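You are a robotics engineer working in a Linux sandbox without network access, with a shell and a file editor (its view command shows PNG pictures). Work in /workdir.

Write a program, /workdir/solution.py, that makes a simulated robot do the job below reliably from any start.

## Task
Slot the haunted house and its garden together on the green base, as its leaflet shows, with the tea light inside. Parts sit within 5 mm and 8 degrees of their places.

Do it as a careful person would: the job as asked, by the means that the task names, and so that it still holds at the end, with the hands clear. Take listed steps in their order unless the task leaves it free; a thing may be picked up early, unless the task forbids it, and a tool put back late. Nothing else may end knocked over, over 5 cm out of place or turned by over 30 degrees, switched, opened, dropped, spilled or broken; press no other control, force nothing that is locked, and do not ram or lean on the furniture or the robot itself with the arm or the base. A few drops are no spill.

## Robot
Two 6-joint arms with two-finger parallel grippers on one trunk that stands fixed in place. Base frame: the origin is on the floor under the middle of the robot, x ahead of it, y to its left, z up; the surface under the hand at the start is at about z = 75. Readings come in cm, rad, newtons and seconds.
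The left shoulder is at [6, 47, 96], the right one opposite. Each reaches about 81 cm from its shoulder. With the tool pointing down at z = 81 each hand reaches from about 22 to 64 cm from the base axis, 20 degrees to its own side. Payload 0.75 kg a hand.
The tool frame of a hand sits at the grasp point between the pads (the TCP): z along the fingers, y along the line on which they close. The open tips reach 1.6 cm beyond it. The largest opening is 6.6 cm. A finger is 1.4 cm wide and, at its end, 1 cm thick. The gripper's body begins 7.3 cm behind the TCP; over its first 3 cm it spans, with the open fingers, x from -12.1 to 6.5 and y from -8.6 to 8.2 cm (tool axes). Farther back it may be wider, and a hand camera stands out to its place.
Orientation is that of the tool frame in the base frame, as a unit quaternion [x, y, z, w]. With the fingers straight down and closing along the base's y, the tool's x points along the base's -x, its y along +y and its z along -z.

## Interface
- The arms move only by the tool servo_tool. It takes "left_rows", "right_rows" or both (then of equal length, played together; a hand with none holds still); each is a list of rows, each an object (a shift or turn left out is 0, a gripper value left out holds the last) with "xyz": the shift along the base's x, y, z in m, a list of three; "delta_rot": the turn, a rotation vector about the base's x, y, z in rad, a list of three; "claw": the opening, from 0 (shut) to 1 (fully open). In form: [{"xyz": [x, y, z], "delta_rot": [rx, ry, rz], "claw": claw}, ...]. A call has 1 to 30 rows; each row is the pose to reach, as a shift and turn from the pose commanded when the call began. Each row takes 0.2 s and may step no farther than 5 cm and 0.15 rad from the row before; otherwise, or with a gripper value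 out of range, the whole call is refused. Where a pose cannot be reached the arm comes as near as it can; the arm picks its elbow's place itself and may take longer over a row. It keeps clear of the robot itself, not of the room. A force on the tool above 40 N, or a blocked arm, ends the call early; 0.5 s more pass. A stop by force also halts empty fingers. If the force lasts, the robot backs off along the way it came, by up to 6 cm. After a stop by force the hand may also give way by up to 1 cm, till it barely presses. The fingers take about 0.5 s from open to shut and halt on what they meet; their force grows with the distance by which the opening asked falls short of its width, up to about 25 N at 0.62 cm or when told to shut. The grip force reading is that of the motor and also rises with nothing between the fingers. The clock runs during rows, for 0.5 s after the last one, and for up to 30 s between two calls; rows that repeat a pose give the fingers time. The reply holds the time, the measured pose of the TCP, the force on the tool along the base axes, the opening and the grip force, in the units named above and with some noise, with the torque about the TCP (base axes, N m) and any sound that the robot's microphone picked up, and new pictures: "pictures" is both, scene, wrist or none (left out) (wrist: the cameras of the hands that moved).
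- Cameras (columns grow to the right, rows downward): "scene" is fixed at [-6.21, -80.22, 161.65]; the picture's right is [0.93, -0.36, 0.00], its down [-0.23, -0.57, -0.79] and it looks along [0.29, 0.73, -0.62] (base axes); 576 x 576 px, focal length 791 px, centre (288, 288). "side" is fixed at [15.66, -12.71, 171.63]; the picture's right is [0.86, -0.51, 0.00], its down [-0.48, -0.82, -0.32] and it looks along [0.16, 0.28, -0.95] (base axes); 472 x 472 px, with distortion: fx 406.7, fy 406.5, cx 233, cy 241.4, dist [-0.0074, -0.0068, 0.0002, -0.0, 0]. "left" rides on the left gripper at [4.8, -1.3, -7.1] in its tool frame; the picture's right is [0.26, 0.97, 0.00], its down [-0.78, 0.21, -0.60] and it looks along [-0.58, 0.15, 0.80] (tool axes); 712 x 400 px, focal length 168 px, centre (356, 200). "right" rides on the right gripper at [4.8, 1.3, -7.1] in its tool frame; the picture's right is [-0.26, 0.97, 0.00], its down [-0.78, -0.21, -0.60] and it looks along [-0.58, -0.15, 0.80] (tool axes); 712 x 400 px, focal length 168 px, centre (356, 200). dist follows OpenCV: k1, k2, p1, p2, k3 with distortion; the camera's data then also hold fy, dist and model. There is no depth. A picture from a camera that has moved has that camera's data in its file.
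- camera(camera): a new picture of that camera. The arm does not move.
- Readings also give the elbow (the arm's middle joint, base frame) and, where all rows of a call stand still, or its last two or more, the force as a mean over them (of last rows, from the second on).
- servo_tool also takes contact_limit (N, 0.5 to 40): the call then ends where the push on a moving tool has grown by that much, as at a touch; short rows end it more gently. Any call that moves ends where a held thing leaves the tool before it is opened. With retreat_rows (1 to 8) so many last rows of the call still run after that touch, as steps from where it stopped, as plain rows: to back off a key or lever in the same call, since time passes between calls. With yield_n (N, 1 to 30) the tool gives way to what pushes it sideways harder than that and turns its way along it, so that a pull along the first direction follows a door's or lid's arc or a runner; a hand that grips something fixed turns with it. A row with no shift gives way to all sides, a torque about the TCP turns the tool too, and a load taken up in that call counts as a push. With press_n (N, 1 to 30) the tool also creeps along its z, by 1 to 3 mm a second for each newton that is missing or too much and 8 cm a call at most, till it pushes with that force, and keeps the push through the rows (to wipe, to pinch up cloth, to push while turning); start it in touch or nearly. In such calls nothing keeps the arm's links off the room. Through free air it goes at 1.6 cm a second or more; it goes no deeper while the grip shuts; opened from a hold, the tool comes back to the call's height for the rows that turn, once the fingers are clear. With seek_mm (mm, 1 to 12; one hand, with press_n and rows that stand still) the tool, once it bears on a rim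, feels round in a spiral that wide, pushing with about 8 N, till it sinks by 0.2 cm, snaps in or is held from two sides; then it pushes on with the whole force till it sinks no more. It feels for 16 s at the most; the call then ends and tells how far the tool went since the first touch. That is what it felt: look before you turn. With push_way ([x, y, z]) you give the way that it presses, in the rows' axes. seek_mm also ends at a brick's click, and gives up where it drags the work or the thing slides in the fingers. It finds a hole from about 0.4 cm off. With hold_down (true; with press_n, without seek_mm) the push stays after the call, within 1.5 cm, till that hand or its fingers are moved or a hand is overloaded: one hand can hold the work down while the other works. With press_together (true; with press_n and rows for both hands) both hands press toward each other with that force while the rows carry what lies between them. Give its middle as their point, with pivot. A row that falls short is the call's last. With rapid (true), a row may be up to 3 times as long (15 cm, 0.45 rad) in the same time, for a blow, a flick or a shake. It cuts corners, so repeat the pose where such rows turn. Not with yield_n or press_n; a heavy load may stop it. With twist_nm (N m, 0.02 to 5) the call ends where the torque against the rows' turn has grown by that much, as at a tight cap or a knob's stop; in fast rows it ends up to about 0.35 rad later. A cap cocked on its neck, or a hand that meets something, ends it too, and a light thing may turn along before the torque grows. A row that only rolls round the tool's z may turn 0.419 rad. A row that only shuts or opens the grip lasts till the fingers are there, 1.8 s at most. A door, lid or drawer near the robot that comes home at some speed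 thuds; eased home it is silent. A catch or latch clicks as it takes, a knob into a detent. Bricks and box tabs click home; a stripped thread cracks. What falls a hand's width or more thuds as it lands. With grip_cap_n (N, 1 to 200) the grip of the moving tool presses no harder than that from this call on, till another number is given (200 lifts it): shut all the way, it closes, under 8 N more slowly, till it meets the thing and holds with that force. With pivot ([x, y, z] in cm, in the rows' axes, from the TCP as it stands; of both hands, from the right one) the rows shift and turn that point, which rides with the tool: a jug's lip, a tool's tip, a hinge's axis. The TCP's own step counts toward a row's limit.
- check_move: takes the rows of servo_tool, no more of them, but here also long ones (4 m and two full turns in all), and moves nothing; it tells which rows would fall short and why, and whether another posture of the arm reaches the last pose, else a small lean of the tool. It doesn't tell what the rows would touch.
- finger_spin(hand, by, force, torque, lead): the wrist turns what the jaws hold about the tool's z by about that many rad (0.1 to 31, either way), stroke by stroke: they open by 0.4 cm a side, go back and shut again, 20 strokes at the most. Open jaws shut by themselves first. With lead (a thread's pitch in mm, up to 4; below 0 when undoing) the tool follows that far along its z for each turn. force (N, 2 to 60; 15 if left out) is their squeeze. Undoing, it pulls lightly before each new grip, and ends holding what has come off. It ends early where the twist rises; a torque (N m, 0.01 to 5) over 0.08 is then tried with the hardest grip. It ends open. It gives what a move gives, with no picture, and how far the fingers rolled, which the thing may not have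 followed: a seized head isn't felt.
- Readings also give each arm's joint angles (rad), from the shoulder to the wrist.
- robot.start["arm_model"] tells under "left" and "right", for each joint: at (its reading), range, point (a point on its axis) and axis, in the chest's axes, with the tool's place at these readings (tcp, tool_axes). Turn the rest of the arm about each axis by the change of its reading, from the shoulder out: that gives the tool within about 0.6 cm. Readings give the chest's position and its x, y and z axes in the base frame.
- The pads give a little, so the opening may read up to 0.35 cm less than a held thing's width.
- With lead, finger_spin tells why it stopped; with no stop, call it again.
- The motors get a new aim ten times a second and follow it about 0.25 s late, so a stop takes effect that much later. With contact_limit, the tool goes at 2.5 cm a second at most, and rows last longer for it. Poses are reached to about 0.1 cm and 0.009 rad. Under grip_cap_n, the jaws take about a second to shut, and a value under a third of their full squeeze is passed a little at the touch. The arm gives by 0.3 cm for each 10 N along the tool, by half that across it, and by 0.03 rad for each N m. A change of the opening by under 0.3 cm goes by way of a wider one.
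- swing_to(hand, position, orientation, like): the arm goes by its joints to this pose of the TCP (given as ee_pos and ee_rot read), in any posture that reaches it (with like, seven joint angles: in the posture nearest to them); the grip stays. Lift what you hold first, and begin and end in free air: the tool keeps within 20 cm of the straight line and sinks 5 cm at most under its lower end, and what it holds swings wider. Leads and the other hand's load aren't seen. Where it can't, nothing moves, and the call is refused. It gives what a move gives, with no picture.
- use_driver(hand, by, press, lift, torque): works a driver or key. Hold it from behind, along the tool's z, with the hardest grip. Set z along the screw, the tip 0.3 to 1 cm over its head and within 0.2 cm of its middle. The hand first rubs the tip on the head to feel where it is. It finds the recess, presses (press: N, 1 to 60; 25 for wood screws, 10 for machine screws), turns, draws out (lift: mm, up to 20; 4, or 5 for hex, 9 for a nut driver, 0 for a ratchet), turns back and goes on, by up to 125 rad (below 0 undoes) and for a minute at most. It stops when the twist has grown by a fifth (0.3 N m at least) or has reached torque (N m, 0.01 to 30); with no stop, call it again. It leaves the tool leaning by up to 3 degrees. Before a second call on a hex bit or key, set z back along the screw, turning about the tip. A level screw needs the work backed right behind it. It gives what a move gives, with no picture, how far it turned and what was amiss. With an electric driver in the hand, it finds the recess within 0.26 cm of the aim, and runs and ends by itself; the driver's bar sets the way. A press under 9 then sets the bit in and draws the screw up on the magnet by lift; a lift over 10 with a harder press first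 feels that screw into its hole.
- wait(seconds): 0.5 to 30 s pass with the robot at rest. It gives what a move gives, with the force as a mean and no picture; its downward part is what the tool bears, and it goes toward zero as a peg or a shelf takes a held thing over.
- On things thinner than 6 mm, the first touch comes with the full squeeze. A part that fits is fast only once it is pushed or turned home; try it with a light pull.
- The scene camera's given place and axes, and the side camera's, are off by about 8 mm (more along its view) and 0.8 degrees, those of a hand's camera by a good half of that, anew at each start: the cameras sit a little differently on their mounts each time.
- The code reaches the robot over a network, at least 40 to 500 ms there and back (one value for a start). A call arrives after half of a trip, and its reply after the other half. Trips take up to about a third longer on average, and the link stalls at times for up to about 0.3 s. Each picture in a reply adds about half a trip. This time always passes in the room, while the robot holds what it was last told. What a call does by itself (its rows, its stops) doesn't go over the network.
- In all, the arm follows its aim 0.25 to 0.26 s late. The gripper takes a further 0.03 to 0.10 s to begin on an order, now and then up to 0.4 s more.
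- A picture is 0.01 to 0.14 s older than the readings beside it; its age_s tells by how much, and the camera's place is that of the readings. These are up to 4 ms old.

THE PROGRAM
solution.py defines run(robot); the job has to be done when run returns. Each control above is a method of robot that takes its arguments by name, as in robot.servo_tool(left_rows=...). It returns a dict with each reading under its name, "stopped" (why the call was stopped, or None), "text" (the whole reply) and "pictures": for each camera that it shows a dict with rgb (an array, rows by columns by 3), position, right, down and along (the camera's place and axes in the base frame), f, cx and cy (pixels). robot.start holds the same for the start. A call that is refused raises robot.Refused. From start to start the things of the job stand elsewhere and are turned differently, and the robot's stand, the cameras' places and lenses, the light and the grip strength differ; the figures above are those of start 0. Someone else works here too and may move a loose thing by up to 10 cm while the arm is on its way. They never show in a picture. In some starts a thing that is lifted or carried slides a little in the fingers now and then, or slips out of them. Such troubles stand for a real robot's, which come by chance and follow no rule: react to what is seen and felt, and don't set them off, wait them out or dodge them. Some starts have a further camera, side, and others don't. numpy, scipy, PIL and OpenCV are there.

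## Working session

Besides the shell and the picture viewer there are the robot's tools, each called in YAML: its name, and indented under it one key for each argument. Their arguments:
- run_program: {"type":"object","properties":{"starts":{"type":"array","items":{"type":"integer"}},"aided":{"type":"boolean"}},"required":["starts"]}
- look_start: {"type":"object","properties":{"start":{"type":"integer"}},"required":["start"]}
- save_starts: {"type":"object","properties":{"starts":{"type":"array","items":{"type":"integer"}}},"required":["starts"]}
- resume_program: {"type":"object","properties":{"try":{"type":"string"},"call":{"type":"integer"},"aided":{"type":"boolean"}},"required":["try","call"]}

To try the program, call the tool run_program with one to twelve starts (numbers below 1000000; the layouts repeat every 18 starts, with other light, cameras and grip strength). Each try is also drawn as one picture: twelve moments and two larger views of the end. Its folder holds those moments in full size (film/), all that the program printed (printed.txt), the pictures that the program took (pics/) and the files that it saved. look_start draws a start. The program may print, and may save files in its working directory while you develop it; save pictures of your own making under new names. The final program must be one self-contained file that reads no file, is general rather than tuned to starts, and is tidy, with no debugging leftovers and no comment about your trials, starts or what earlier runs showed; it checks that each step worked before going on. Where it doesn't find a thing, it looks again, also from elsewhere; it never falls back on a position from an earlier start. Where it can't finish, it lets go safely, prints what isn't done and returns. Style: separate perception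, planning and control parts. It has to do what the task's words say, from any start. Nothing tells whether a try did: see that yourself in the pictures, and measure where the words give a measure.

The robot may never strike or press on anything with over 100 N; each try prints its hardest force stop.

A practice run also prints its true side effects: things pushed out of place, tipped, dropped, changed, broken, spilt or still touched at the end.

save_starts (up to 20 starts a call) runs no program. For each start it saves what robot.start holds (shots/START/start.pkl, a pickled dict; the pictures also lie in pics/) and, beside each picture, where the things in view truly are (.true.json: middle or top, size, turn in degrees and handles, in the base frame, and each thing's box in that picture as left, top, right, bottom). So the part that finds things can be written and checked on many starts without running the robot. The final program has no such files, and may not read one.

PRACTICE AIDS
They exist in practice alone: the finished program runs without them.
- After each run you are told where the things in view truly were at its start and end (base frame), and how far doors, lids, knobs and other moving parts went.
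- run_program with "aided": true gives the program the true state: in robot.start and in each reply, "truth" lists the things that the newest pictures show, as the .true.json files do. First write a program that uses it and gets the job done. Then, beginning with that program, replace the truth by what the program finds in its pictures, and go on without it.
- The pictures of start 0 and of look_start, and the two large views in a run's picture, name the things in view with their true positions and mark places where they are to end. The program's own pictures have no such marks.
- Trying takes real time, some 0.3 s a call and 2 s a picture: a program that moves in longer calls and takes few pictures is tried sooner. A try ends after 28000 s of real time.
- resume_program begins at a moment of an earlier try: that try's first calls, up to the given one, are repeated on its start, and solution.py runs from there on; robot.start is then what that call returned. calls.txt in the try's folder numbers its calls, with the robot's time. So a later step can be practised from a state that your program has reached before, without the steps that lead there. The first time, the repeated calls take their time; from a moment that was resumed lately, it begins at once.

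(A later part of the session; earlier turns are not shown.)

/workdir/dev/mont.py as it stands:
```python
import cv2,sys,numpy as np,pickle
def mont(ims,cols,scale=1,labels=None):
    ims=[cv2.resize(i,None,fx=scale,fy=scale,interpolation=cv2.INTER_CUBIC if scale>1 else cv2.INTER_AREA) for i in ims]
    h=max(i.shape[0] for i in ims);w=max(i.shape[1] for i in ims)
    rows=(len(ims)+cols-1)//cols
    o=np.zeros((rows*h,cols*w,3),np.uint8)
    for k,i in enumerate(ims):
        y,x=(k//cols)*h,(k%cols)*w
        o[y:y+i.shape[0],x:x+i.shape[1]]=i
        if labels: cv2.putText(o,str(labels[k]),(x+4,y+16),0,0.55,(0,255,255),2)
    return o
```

```bash
cd /workdir; cat > dev/lib0.py <<'E'
import numpy as np, pickle, os, time
from scipy.spatial.transform import Rotation as Rot
np.set_printoptions(precision=3,suppress=True,linewidth=200)
DOWN=np.array([[-1.,0,0],[0,1,0],[0,0,-1]])
def rz(d): return Rot.from_euler('z',d,degrees=True).as_matrix()
def ry(d): return Rot.from_euler('y',d,degrees=True).as_matrix()
def rx(d): return Rot.from_euler('x',d,degrees=True).as_matrix()
LOG=[]
class Arm:
    def __init__(s,robot,side):
        s.r=robot;s.side=side;s.last=robot.start
        s.p=np.array(robot.start[side+'_ee_pos']);s.R=Rot.from_quat(robot.start[side+'_ee_rot']).as_matrix()
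    def meas(s): return np.array(s.last[s.side+'_ee_pos']),Rot.from_quat(s.last[s.side+'_ee_rot']).as_matrix()
    def go(s,p=None,R=None,claw=None,step=3.,hold=0,pictures='none',tag='',**kw):
        p=s.p if p is None else np.array(p,float);R=s.R if R is None else R
        while True:
            d=p-s.p;w=Rot.from_matrix(R@s.R.T).as_rotvec()
            n=max(1,int(np.ceil(max(np.linalg.norm(d)/step,np.linalg.norm(w)/.14))))
            m=min(n,30-hold)
            rows=[dict(xyz=list(d*(k+1)/n/100),delta_rot=list(w*(k+1)/n)) for k in range(m)]
            if m==n: rows+= [dict(rows[-1]) for _ in range(hold)]
            if claw is not None:
                for r in rows: r['claw']=claw
            a=dict(kw);a[s.side+'_rows']=rows
            if pictures!='none' and m==n:a['pictures']=pictures
            o=s.r.servo_tool(**a);s.last=o
            s.p=s.p+d*m/n;s.R=Rot.from_rotvec(w*m/n).as_matrix()@s.R
            o['cmd']=(s.side,s.p.copy(),s.R.copy());o['tag']=tag;LOG.append(o)
            mp,mR=s.meas()
            print(len(LOG),tag,s.side,'t',o['time_s'],'cmd',s.p,'err',mp-s.p,np.degrees(Rot.from_matrix(mR@s.R.T).as_rotvec()),'F',o[s.side+'_wrist_force'],'gap',o[s.side+'_finger_gap'],o[s.side+'_gripper_force'],o['stopped'] or '')
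            if o['stopped'] or m==n: return o
    def shot(s,cam=None,tag=''):
        o=s.r.camera(camera=cam or s.side);o['tag']=tag;o['cmd']=(s.side,s.p.copy(),s.R.copy());LOG.append(o);return o
def dump(name='log.pkl'):
    pickle.dump([dict(o) for o in LOG],open(name,'wb'))
E
cat > dev/e1.py <<'E'
def run(robot):
    print(os.getcwd(),os.listdir('.'),os.path.exists('/workdir/dev'),os.cpu_count())
    print(robot.start.keys()); print(robot.start.get('arm_model')); print([m for m in dir(robot) if m[0]!='_'])
    L=Arm(robot,'left');R=Arm(robot,'right')
    R.go([30,-35,105],DOWN)
    n=np.array([-.86,0,.51]);up=np.array([.51,0,.86]);b=np.array([50,0,75.])
    L.go([30,25,105],ry(-40)@DOWN)
    for s,ys in((21,(29,19,9,-1)),(13,(-1,9,19,29))):
        for y in ys:
            o=L.go(b+up*s+n*5+[0,y,0],ry(-40)@DOWN,pictures='wrist',hold=2,tag='leaf')
    print(o['text'])
    for y in (29,19,9,2):
        L.go(b+up*9+n*5+[0,y,0],ry(-15)@DOWN,pictures='wrist',hold=2,tag='leaf') if y<29 else L.go(b+up*14+n*8+[0,y,0],ry(-15)@DOWN,pictures='wrist',hold=2,tag='leaf')
    L.go([35,15,100],DOWN,pictures='both')
    for x,y,z in((28,16,92),(28,16,84),(33,16,80),(24,16,80),(28,24,80),(28,9,82)):
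        L.go([x,y,z],DOWN,pictures='wrist',hold=2,tag='base')
    L.go([28,16,90],DOWN)
    L.go([28,16,90],rz(90)@DOWN,pictures='both',hold=2,claw=0.3)
    L.go([28,16,90],DOWN)
    L.go([28,16,90],rz(-90)@DOWN,pictures='both',hold=2,claw=0.)
    dump()
E
cat dev/lib0.py dev/e1.py > solution.py
```

```text
(no output)
```

run_program:
  starts: [6]
  aided: true

```text
start 6: the program ran to its end; ended at 52 s after 25 calls; force stops 0; side effects: none; picture: runs/003_start6/film.png
truly, at the start (base frame, cm): slotted lawn base middle [28.4, 16.5, 75.7], turned -90.0 degrees; rear house wall middle [42.5, 39.5, 81.2], turned -90.0 degrees; door house wall middle [38.3, 39.5, 81.2], turned -90.0 degrees; short house wall middle [34.1, 39.5, 78.8], turned -90.0 degrees; short house wall middle [29.9, 39.5, 78.8], turned -90.0 degrees; plywood bat middle [30.8, -12.8, 77.2], turned -90.0 degrees; forked tree middle [39.2, -4.8, 80.9], turned -90.0 degrees; tall tree middle [39.2, -13.4, 80.9], turned -90.0 degrees; plywood moon middle [43.4, -9.0, 81.5], turned -90.0 degrees; plywood ghost middle [35.0, -13.0, 78.8], turned -90.0 degrees; plywood gravestone middle [30.8, -4.8, 77.9], turned -90.0 degrees; picket fence middle [25.7, 39.5, 77.4], turned -90.0 degrees; picket fence middle [21.5, 39.5, 77.4], turned -90.0 degrees; garden gate middle [35.0, -4.8, 78.3], turned -90.0 degrees; wooden pumpkin middle [19.9, -4.2, 76.3], turned 129.0 degrees; wooden pumpkin middle [34.2, -20.6, 76.8], turned 35.0 degrees
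truly, at the end (base frame, cm): slotted lawn base middle [28.4, 16.5, 75.7], turned -90.0 degrees; rear house wall middle [42.5, 39.5, 81.2], turned -90.0 degrees; door house wall middle [38.3, 39.5, 81.2], turned -90.0 degrees; short house wall middle [34.1, 39.5, 78.8], turned -90.0 degrees; short house wall middle [29.9, 39.5, 78.8], turned -90.0 degrees; plywood bat middle [30.8, -12.8, 77.2], turned -90.0 degrees; forked tree middle [39.2, -4.8, 80.9], turned -90.0 degrees; tall tree middle [39.2, -13.4, 80.9], turned -90.0 degrees; plywood moon middle [43.4, -9.0, 81.5], turned -90.0 degrees; plywood ghost middle [35.0, -13.0, 78.8], turned -90.0 degrees; plywood gravestone middle [30.8, -4.8, 77.9], turned -90.0 degrees; picket fence middle [25.7, 39.5, 77.4], turned -90.0 degrees; picket fence middle [21.5, 39.5, 77.4], turned -90.0 degrees; garden gate middle [35.0, -4.8, 78.3], turned -90.0 degrees; wooden pumpkin middle [19.9, -4.2, 76.3], turned 129.0 degrees; wooden pumpkin middle [34.2, -20.6, 76.8], turned 35.0 degrees
eft_mean force: [4.09, -2.27, -2.48]
left_wrist_torque: [0.06, -0.02, 0.08]
left_finger_gap: 6.6
left_gripper_force: 0.1
left_joint angles: [0.44, 0.295, 0.0, 2.004, -0.935, 0.344, 1.253]
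left_elbow: [19.28, 40.83, 122.7]
right_ee_pos: [30.14, -34.59, 105.72]
right_ee_rot: [0.002, 1.0, 0.008, -0.001]
right_wrist_force: [2.0, 1.1, 1.3]
right_mean force: [1.59, 0.95, 0.46]
right_wrist_torque: [0.02, -0.02, -0.01]
right_finger_gap: 6.61
right_gripper_force: 0.0
right_joint angles: [0.464, -0.295, 0.0, 1.89, 0.016, 1.541, 0.468]
right_elbow: [3.62, -48.15, 126.32]
left joints allow a turn about the tool's z of: [4.189, -1.745]
chest position: [0.12, 0.08, 96.05]
chest axes: [[1.0, 0.0, 0.0], [0.0, 1.0, 0.0], [0.0, 0.0, 1.0]]
11 leaf left t 22.3 cmd [50.26 29.   91.12] err [-0.71  2.58 -0.66] [-0.     0.636  0.   ] F [-5.6, 1.4, -0.2] gap 6.6 0.0 
12 leaf left t 24.1 cmd [50.29 19.   85.29] err [-0.64  3.17 -0.52] [ 0.484  0.75  -0.167] F [-3.8, 3.3, 0.9] gap 6.6 0.1 
13 leaf left t 26.0 cmd [50.29  9.   85.29] err [-0.65  3.07 -0.65] [ 0.613  0.636 -0.266] F [-5.6, 6.0, 0.4] gap 6.6 0.2 
14 leaf left t 27.6 cmd [50.29  2.   85.29] err [-0.27  3.03 -0.96] [ 0.757  0.636 -0.478] F [-7.0, 9.5, 0.9] gap 6.6 0.1 
15  left t 30.1 cmd [ 35.  15. 100.] err [-0.04  2.38 -0.93] [ 0.458 -0.    -0.229] F [3.7, -3.9, -0.2] gap 6.6 0.0 
16 base left t 32.0 cmd [28. 16. 92.] err [ 0.14  2.83 -0.64] [ 0.573  0.115 -0.344] F [3.9, -3.8, -0.5] gap 6.6 0.2 
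17 base left t 33.6 cmd [28. 16. 84.] err [-0.09  2.9   0.06] [-0.344 -0.458 -0.115] F [1.5, -0.8, 1.4] gap 6.6 0.0 
18 base left t 35.3 cmd [33. 16. 80.] err [-0.75  2.87 -0.25] [ 0.573  0.115 -0.115] F [-3.1, 3.4, 1.8] gap 6.6 0.1 
19 base left t 37.0 cmd [24. 16. 80.] err [-0.06  2.7  -0.48] [ 0.688  0.    -0.344] F [3.0, -4.3, -2.3] gap 6.6 0.0 
20 base left t 38.6 cmd [28. 24. 80.] err [-0.49  2.54 -0.38] [ 0.344 -0.115 -0.229] F [2.1, -3.8, -2.0] gap 6.6 0.0 
21 base left t 40.9 cmd [28.  9. 82.] err [-0.22  3.33 -0.41] [ 0.344  0.    -0.115] F [-3.5, 5.0, -0.1] gap 6.6 0.1 
22  left t 42.3 cmd [28. 16. 90.] err [-0.06  2.55 -0.65] [ 0.344 -0.115  0.229] F [2.1, -3.9, -1.7] gap 6.6 0.0 
23  left t 45.7 cmd [28. 16. 90.] err [-0.36  3.02 -0.48] [ 1.945  0.324 -0.324] F [-1.6, 1.7, -0.6] gap 2.05 0.1 
24  left t 48.9 cmd [28. 16. 90.] err [-0.33  2.63 -0.47] [0.458 0.115 0.344] F [2.0, -4.2, -0.8] gap 2.05 0.1 
25  left t 52.2 cmd [28. 16. 90.] err [-0.4   2.79 -0.51] [0.567 1.54  0.162] F [-1.2, 0.8, -0.3] gap 0.0 18.5
```

```bash
cd /workdir; ls runs/003_start6 runs/003_start6/*/ | head -90; head -c 6000 runs/003_start6/printed.txt; head -20 runs/003_start6/calls.txt | cut -c1-300
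```

```text
runs/003_start6:
calls.txt
film
film.png
log.pkl
pics
printed.txt
solution.py

runs/003_start6/film/:
00_0s.png
01_8s.png
02_13s.png
03_19s.png
04_24s.png
05_30s.png
06_30s.png
07_35s.png
08_41s.png
09_46s.png
10_52s.png
11_52s.png

runs/003_start6/pics/:
000_left.json
000_left.png
000_right.json
000_right.png
000_scene.json
000_scene.png
000_side.json
000_side.png
003_left.json
003_left.png
005_left.json
005_left.png
006_left.json
006_left.png
007_left.json
007_left.png
009_left.json
009_left.png
010_left.json
010_left.png
011_left.json
011_left.png
013_left.json
013_left.png
014_left.json
014_left.png
015_left.json
015_left.png
017_left.json
017_left.png
018_left.json
018_left.png
019_left.json
019_left.png
019_scene.json
019_scene.png
020_left.json
020_left.png
021_left.json
021_left.png
022_left.json
022_left.png
024_left.json
024_left.png
025_left.json
025_left.png
026_left.json
026_left.png
029_left.json
029_left.png
029_scene.json
029_scene.png
031_left.json
031_left.png
031_scene.json
031_scene.png
/workdir/runs/003_start6 ['.link', 'solution.py', 'printed.txt', 'pics'] True 2
dict_keys(['stopped', 'text', 'time_s', 'left_ee_pos', 'left_ee_rot', 'left_wrist_force', 'left_wrist_torque', 'left_finger_gap', 'left_gripper_force', 'left_joint angles', 'left_elbow', 'right_ee_pos', 'right_ee_rot', 'right_wrist_force', 'right_wrist_torque', 'right_finger_gap', 'right_gripper_force', 'right_joint angles', 'right_elbow', 'chest position', 'chest axes', 'truth', 'pictures', 'arm_model'])
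{'left': {'at': [0.46845, -0.46583, 0.0, 2.25339, 0.0014, 1.37218, 0.46513], 'range': [[-3.05433, 3.05433], [-1.81514, 1.22173], [0.0, 0.0], [0.03491, 3.10669], [-3.05433, 3.05433], [-1.8326, 2.19911], [-3.05433, 3.05433]], 'point': [[6.0, 47.0, -4.8], [6.0, 47.0, 0.0], [6.0, 47.0, 0.0], [-1.27, 50.68, 29.48], [16.15, 41.86, 25.18], [24.87, 37.45, 23.02], [24.69, 37.53, 12.55]], 'axis': [[0.0, 0.0, -1.0], [0.4514, 0.8923, 0.0], [0.0, 0.0, 0.0], [0.4514, 0.8923, 0.0], [-0.8714, 0.4409, 0.2151], [0.4512, 0.8924, -0.0014], [0.017, -0.007, 0.9998]], 'slides': [False, False, False, False, False, False, False], 'tcp': [24.54, 37.59, 3.05], 'tool_axes': [[-0.9999, 0.0021, 0.0162], [0.0022, 1.0, 0.0069], [-0.0162, 0.007, -0.9998]]}, 'right': {'at': [1.01404, 0.81577, 0.0, 0.62954, 0.00175, 1.7195, 1.00723], 'range': [[-3.05433, 3.05433], [-1.81514, 1.22173], [0.0, 0.0], [0.03491, 3.10669], [-3.05433, 3.05433], [-1.8326, 2.19911], [-3.05433, 3.05433]], 'point': [[6.0, -47.0, -4.81], [6.0, -47.0, 0.0], [6.0, -47.0, 0.0], [19.7, -24.99, 16.22], [30.19, -8.14, 18.72], [35.43, 0.28, 19.97], [35.29, 0.09, 9.5]], 'axis': [[0.0, 0.0, 1.0], [-0.849, 0.5285, 0.0], [0.0, 0.0, 0.0], [-0.849, 0.5285, 0.0], [0.5243, 0.8423, 0.1251], [-0.8491, 0.5283, 0.0018], [-0.0138, -0.0188, -0.9997]], 'slides': [False, False, False, False, False, False, False], 'tcp': [35.16, -0.09, 0.01], 'tool_axes': [[-0.9999, -0.0062, 0.0131], [-0.0064, 0.9998, -0.0187], [-0.013, -0.0188, -0.9997]]}}
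['Refused', 'start']
1  right t 3.2 cmd [ 30. -35. 105.] err [0.25 0.57 0.85] [ 1.031 -0.229 -0.344] F [3.3, 2.4, 1.9] gap 6.61 0.2 
2  left t 5.0 cmd [ 30.  25. 105.] err [-0.23  0.33 -0.52] [ 0.871  0.739 -0.049] F [-0.6, 3.8, -2.0] gap 6.6 0.1 
3 leaf left t 8.0 cmd [56.41 29.   95.61] err [-0.35  0.31 -0.54] [0.323 0.955 0.118] F [-4.3, 2.2, 0.1] gap 6.6 0.1 
4 leaf left t 9.8 cmd [56.41 19.   95.61] err [-0.29  0.13 -0.95] [ 0.656  0.631 -0.127] F [-4.0, 4.7, -0.2] gap 6.6 0.1 
5 leaf left t 11.7 cmd [56.41  9.   95.61] err [-0.02  0.24 -1.1 ] [0.724 0.631 0.02 ] F [-5.8, 6.4, -1.5] gap 6.6 0.0 
6 leaf left t 13.2 cmd [56.41 -1.   95.61] err [-0.35  2.65 -1.25] [0.724 0.376 0.02 ] F [-2.8, 3.8, -0.3] gap 6.6 0.0 
7 leaf left t 14.8 cmd [52.33 -1.   88.73] err [-0.36  2.89 -2.65] [ 1.782  1.101 -0.205] F [7.8, -9.0, -1.6] gap 6.6 0.1 
8 leaf left t 16.7 cmd [52.33  9.   88.73] err [-0.46  2.51 -1.77] [ 1.312  0.847 -0.254] F [4.5, -5.9, -1.7] gap 6.6 0.2 
9 leaf left t 18.6 cmd [52.33 19.   88.73] err [-0.42  2.41 -1.59] [ 0.617  0.847 -0.019] F [3.4, -3.4, -1.9] gap 6.6 0.2 
10 leaf left t 20.4 cmd [52.33 29.   88.73] err [-0.34  2.4  -1.15] [ 0.255  0.739 -0.029] F [3.0, -2.6, -1.1] gap 6.6 0.1 
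time_s: 20.4
left_ee_pos: [51.99, 31.4, 87.58]
left_ee_rot: [0.001, 0.942, 0.002, 0.336]
left_wrist_force: [3.0, -2.6, -1.1]
left_mean force: [4.09, -2.27, -2.48]
left_wrist_torque: [0.06, -0.02, 0.08]
left_finger_gap: 6.6
left_gripper_force: 0.1
left_joint angles: [0.44, 0.295, 0.0, 2.004, -0.935, 0.344, 1.253]
left_elbow: [19.28, 40.83, 122.7]
right_ee_pos: [30.14, -34.59, 105.72]
right_ee_rot: [0.002, 1.0, 0.008, -0.001]
right_wrist_force: [2.0, 1.1, 1.3]
right_mean force: [1.59, 0.95, 0.46]
right_wrist_torque: [0.02, -0.02, -0.01]
right_finger_gap: 6.61
right_gripper_force: 0.0
right_joint angles: [0.464, -0.295, 0.0, 1.89, 0.016, 1.541, 0.468]
right_elbow: [3.62, -48.15, 126.32]
left joints allow a turn about the tool's z of: [4.189, -1.745]
chest position: [0.12, 0.08, 96.05]
chest axes: [[1.0, 0.0, 0.0], [0.0, 1.0, 0.0], [0.0, 0.0, 1.0]]
11 leaf left t 22.3 cmd [50.26 29.   91.12] err [-0.71  2.58 -0.66] [-0.     0.636  0.   ] F [-5.6, 1.4, -0.2] gap 6.6 0.0 
12 leaf left t 24.1 cmd [50.29 19.   85.29] err [-0.64  3.17 -0.52] [ 0.484  0.75  -0.167] F [-3.8, 3.3, 0.9] gap 6.6 0.1 
13 leaf left t 26.0 cmd [50.29  9.   85.29] err [-0.65  3.07 -0.65] [ 0.613  0.636 -0.266] F [-5.6, 6.0, 0.4] gap 6.6 0.2 
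14 leaf left t 27.6 cmd [50.29  2.   85.29] err [-0.27  3.03 -0.96] [ 0.757  0.636 -0.478] F [-7.0, 9.5, 0.9] gap 6.6 0.1 
15  left t 30.1 cmd [ 35.  15. 100.] err [-0.04  2.38 -0.93] [ 0.458 -0.    -0.229] F [3.7, -3.9, -0.2] gap 6.6 0.0 
16 base left t 32.0 cmd [28. 16. 92.] err [ 0.14  2.83 -0.64] [ 0.573  0.115 -0.344] F [3.9, -3.8, -0.5] gap 6.6 0.2 
17 base left t 33.6 cmd [28. 16. 84.] err [-0.09  2.9   0.06] [-0.344 -0.458 -0.115] F [1.5, -0.8, 1.4] gap 6.6 0.0 
18 base left t 35.3 cmd [33. 16. 80.] err [-0.75  2.87 -0.25] [ 0.573  0.115 -0.115] F [-3.1, 3.4, 1.8] gap 6.6 0.1 
19 base left t 37.0 cmd [24. 16. 80.] err [-0.06  2.7  -0.48] [ 0.688  0.    -0.344] F [3.0, -4.3, -2.3] gap 6.6 0.0 
20 base left t 38.6 cmd [28. 24. 80.] err [-0.49  2.54 -0.38] [ 0.344 -0.115 -0.229] F [2.1, -3.8, -2.0] gap 6.6 0.0 
21 base left t 40.9 cmd [28.  9. 82.] err [-0.22  3.33 -0.41] [ 0.344  0.    -0.115] F [-3.5, 5.0, -0.1] gap 6.6 0.1 
22  left t 42.3 cmd [28. 16. 90.] err [-0.06  2.55 -0.65] [ 0.344 -0.115  0.229] F [2.1, -3.9, -1.7] gap 6.6 0.0 
23  left t 45.7 cmd [28. 16. 90.] err [-0.36  3.02 -0.48] [ 1.945  0.324 -0.324] F [-1.6, 1.7, -0.6] gap 2.05 0.1 
24  left t 48.9 cmd [28. 16. 90.] err [-0.33  2.63 -0.47] [0.458 0.115 0.344] F [2.0, -4.2, -0.8] gap 2.05 0.1 
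25  left t 52.2 cmd [28. 16. 90.] err [-0.4   2.79 -0.51] [0.567 1.54  0.162] F [-1.2, 0.8, -0.3] gap 0.0 18.5 
1 3.2 s servo_tool
2 5.0 s servo_tool
3 8.0 s servo_tool
4 9.8 s servo_tool
5 11.7 s servo_tool
6 13.2 s servo_tool
7 14.8 s servo_tool
8 16.7 s servo_tool
9 18.6 s servo_tool
10 20.4 s servo_tool
11 22.3 s servo_tool
12 24.1 s servo_tool
13 26.0 s servo_tool
14 27.6 s servo_tool
15 30.1 s servo_tool
16 32.0 s servo_tool
17 33.6 s servo_tool
18 35.3 s servo_tool
19 37.0 s servo_tool
20 38.6 s servo_tool
```

View /workdir/runs/003_start6/film.png

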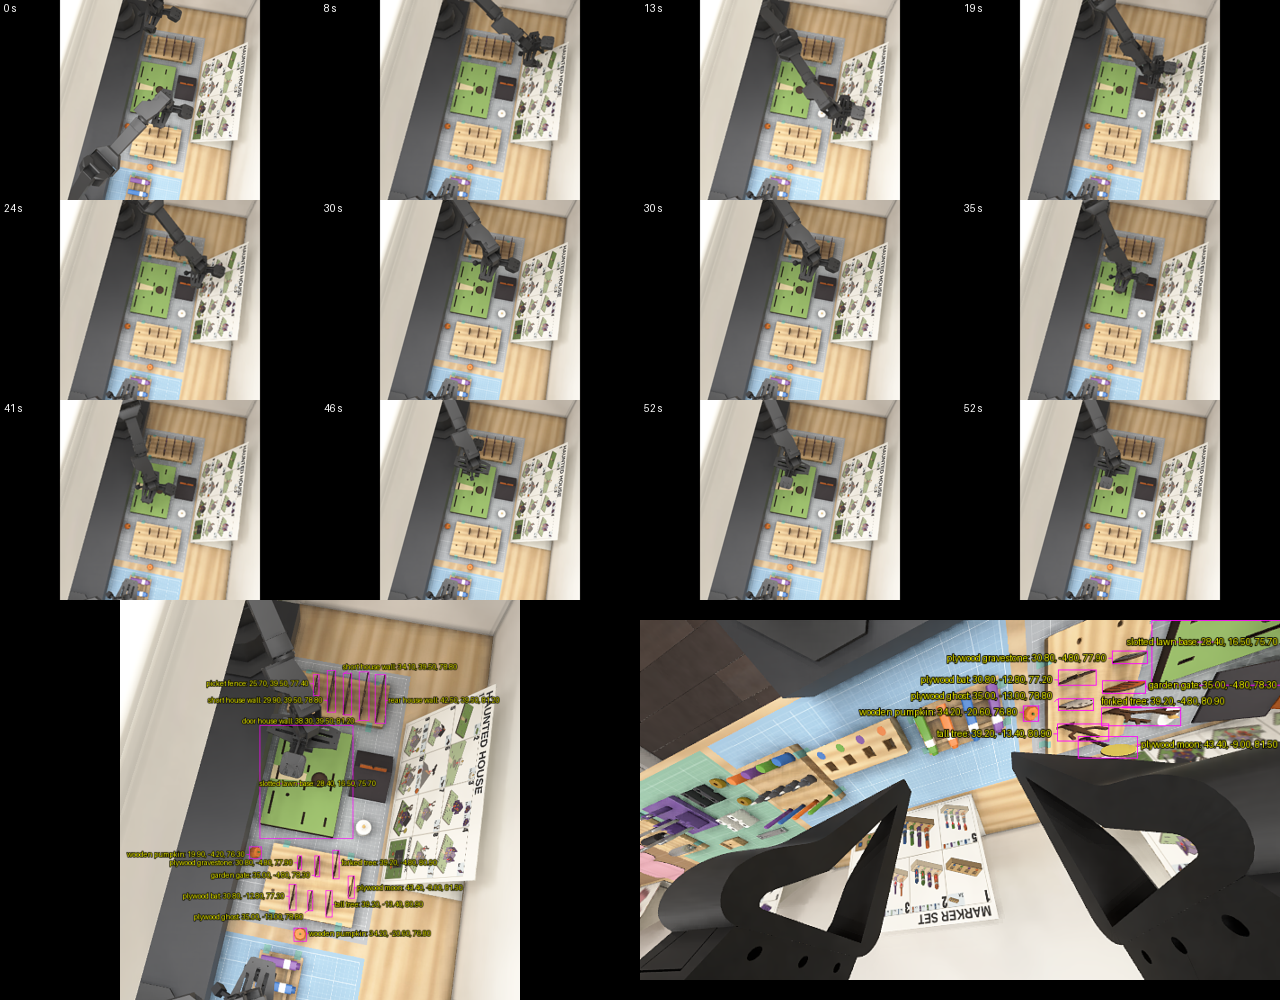

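```bash
cd /workdir; cat > dev/leaf.py <<'E'
import sys;sys.path.insert(0,'dev')
from mont import *
log=pickle.load(open('runs/003_start6/log.pkl','rb'))
ims=[cv2.rotate(o['pictures']['left']['rgb'][:,:,::-1],cv2.ROTATE_180) for o in log if o['tag']=='leaf']
cv2.imwrite('dev/a.png',mont(ims[:6],2,1.3))
cv2.imwrite('dev/b.png',mont(ims[6:],2,1.3))
E
python3 dev/leaf.py
```

```text
(no output)
```

View /workdir/dev/a.png

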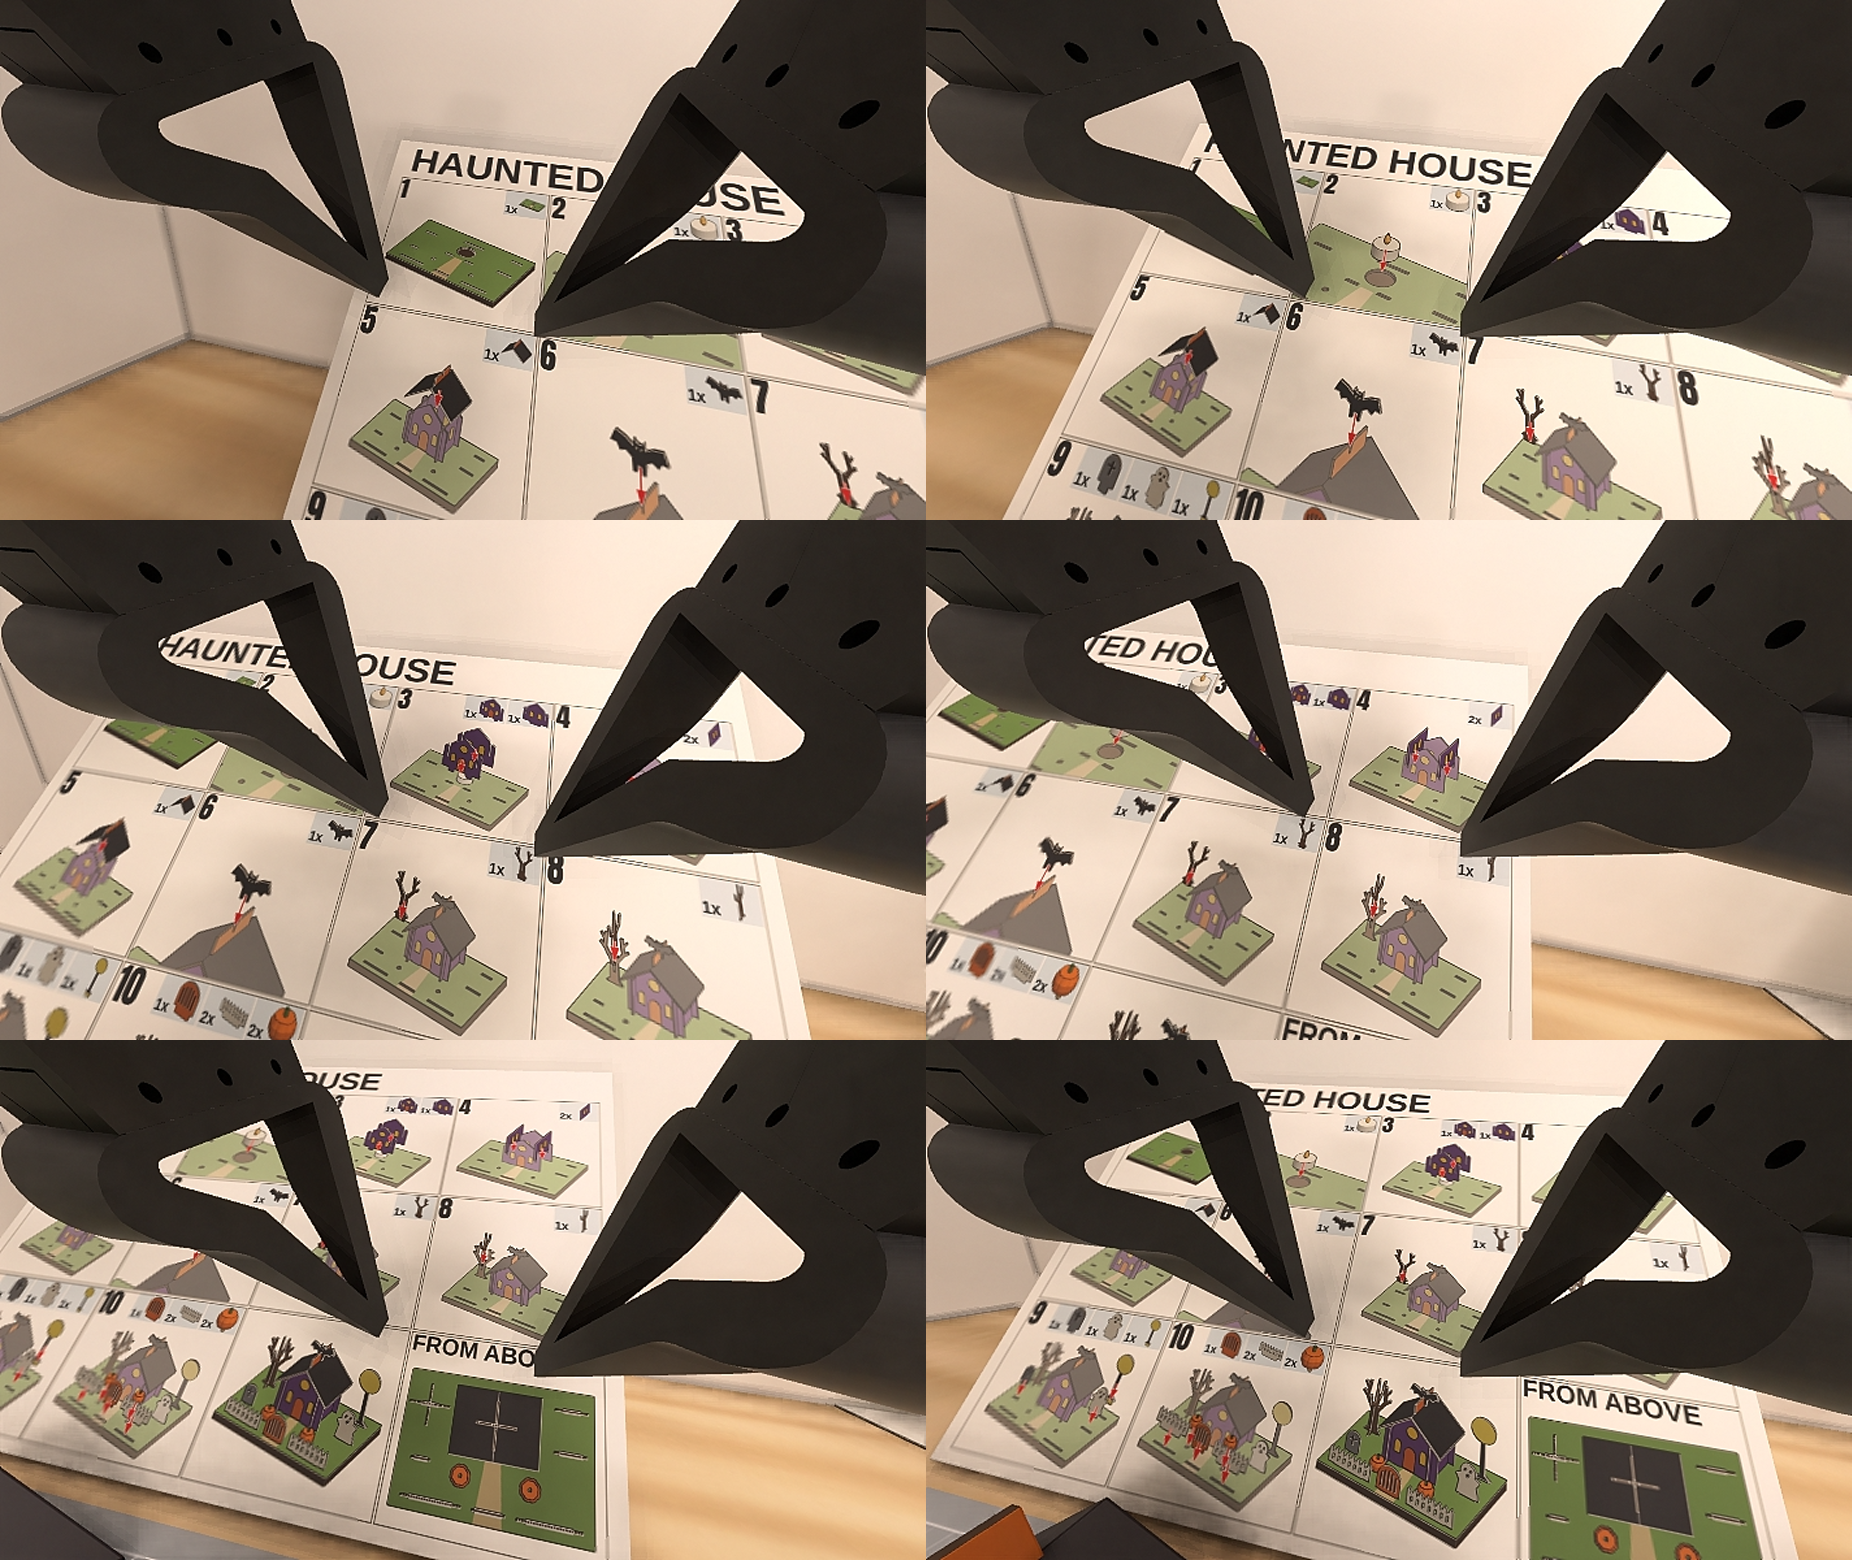

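View /workdir/dev/b.png

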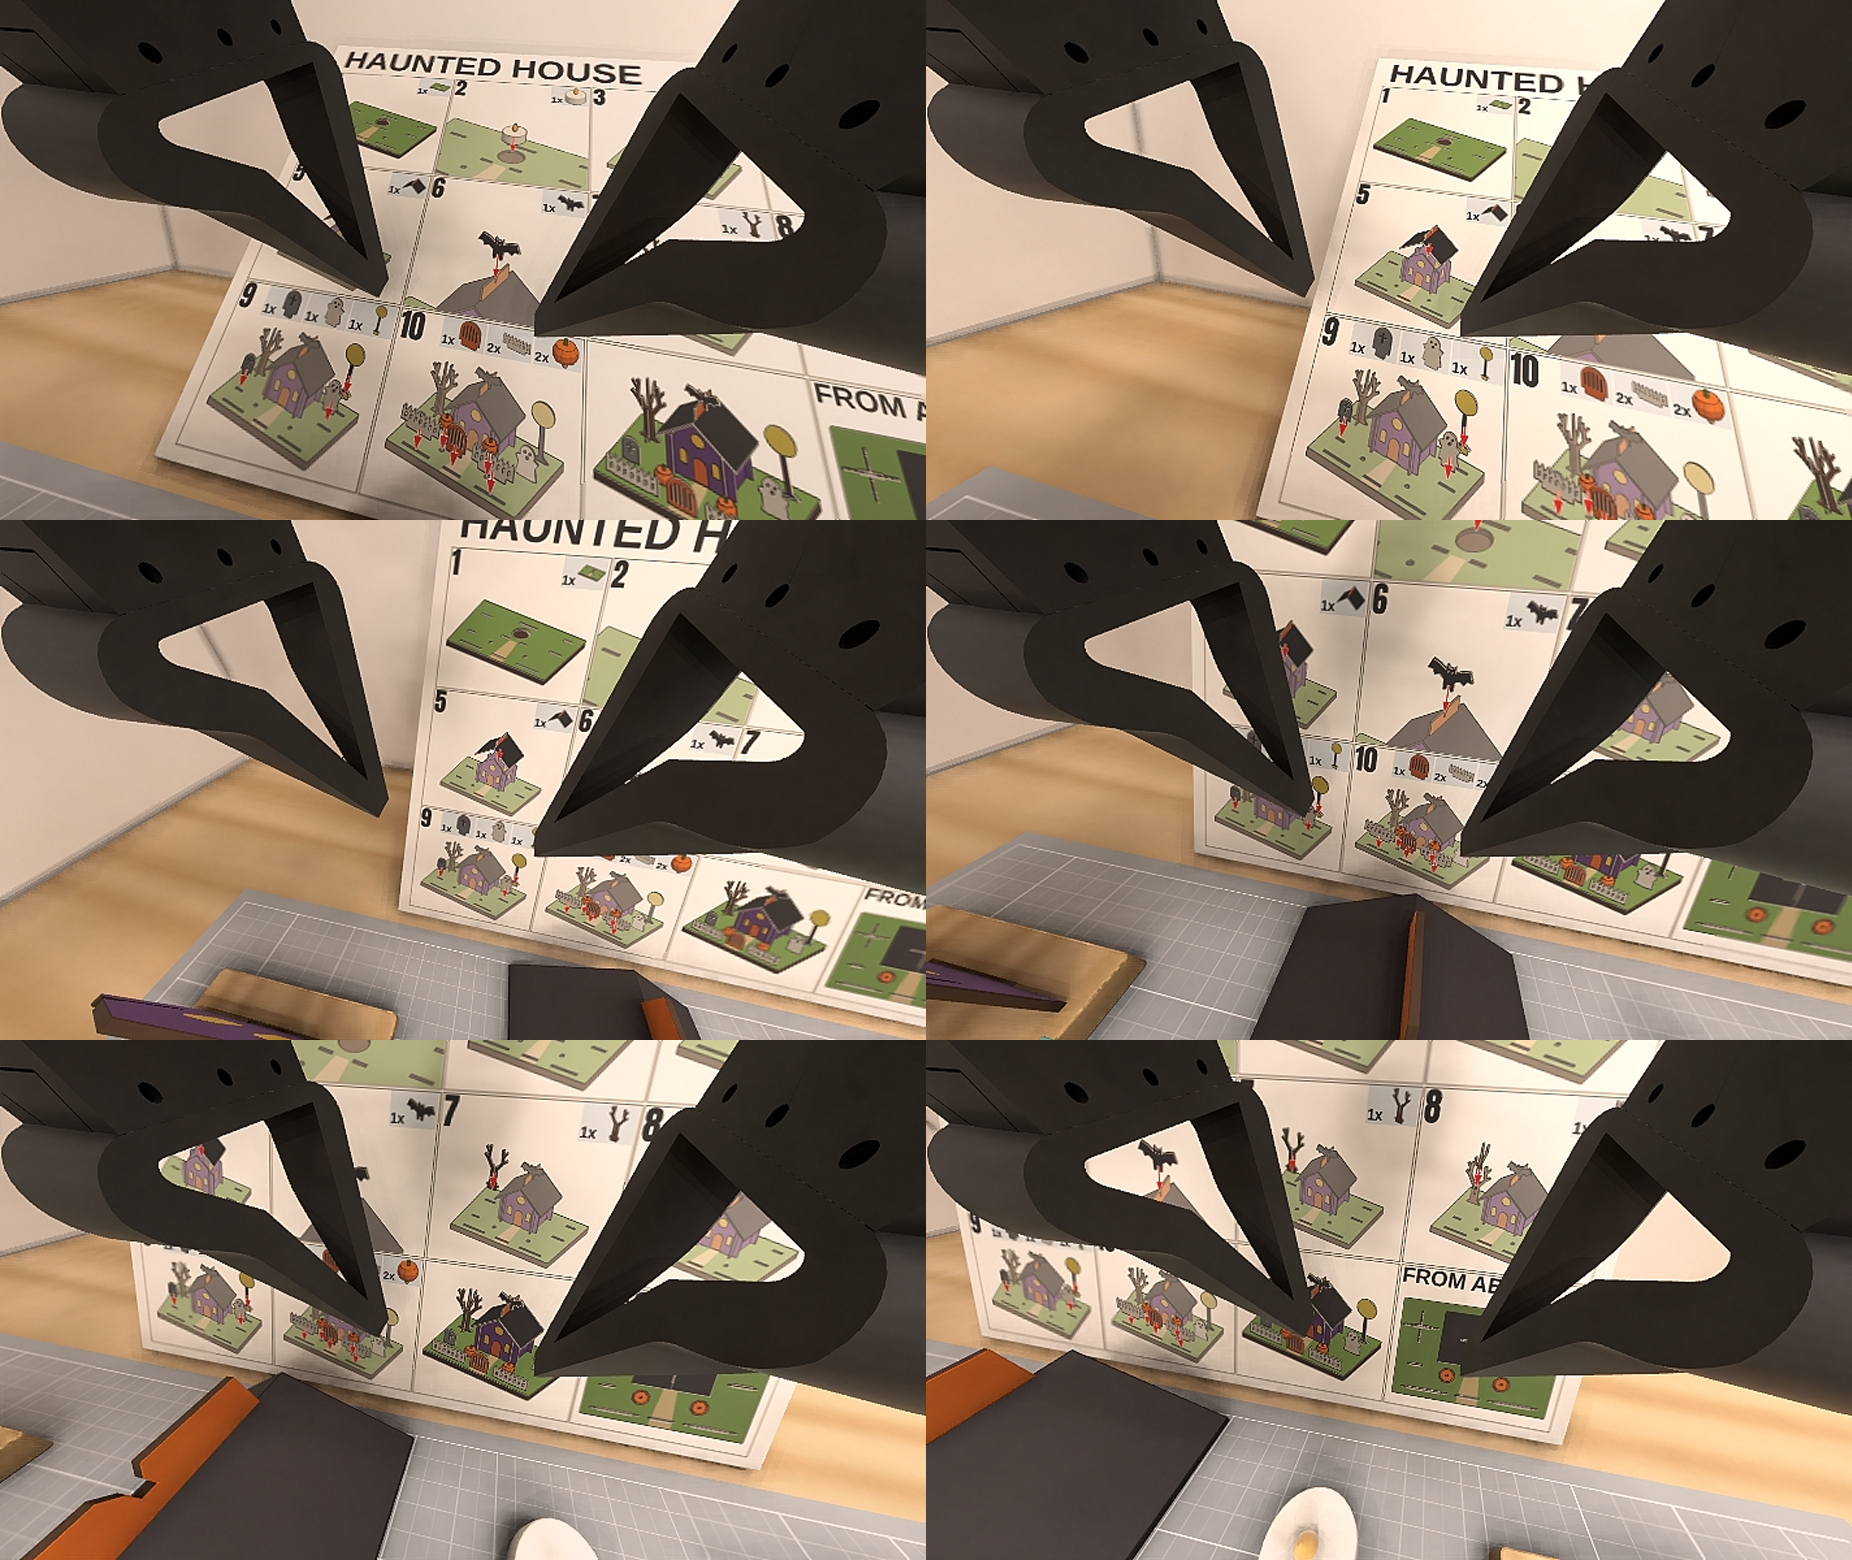

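```bash
cd /workdir; cat > dev/show.py <<'E'
import sys;sys.path.insert(0,'dev')
from mont import *
# show.py run cam idx,idx,.. cols scale [crop x0,y0,x1,y1]
log=pickle.load(open(f'runs/{sys.argv[1]}/log.pkl','rb'))
idx=[int(i) for i in sys.argv[3].split(',')]
ims=[];lab=[]
for i in idx:
    for cam in sys.argv[2].split(','):
        p=log[i-1].get('pictures') or {}
        if cam in p:
            im=p[cam]['rgb'][:,:,::-1]
            if len(sys.argv)>6:
                x0,y0,x1,y1=map(int,sys.argv[6].split(','));im=im[y0:y1,x0:x1]
            ims.append(np.ascontiguousarray(im));lab.append(f"{i} {log[i-1].get('tag','')}")
cv2.imwrite('dev/a.png',mont(ims,int(sys.argv[4]),float(sys.argv[5]),lab))
E
python3 dev/show.py 003_start6 left 16,17,18,21,23,25 2 1.3
```

```text
(no output)
```

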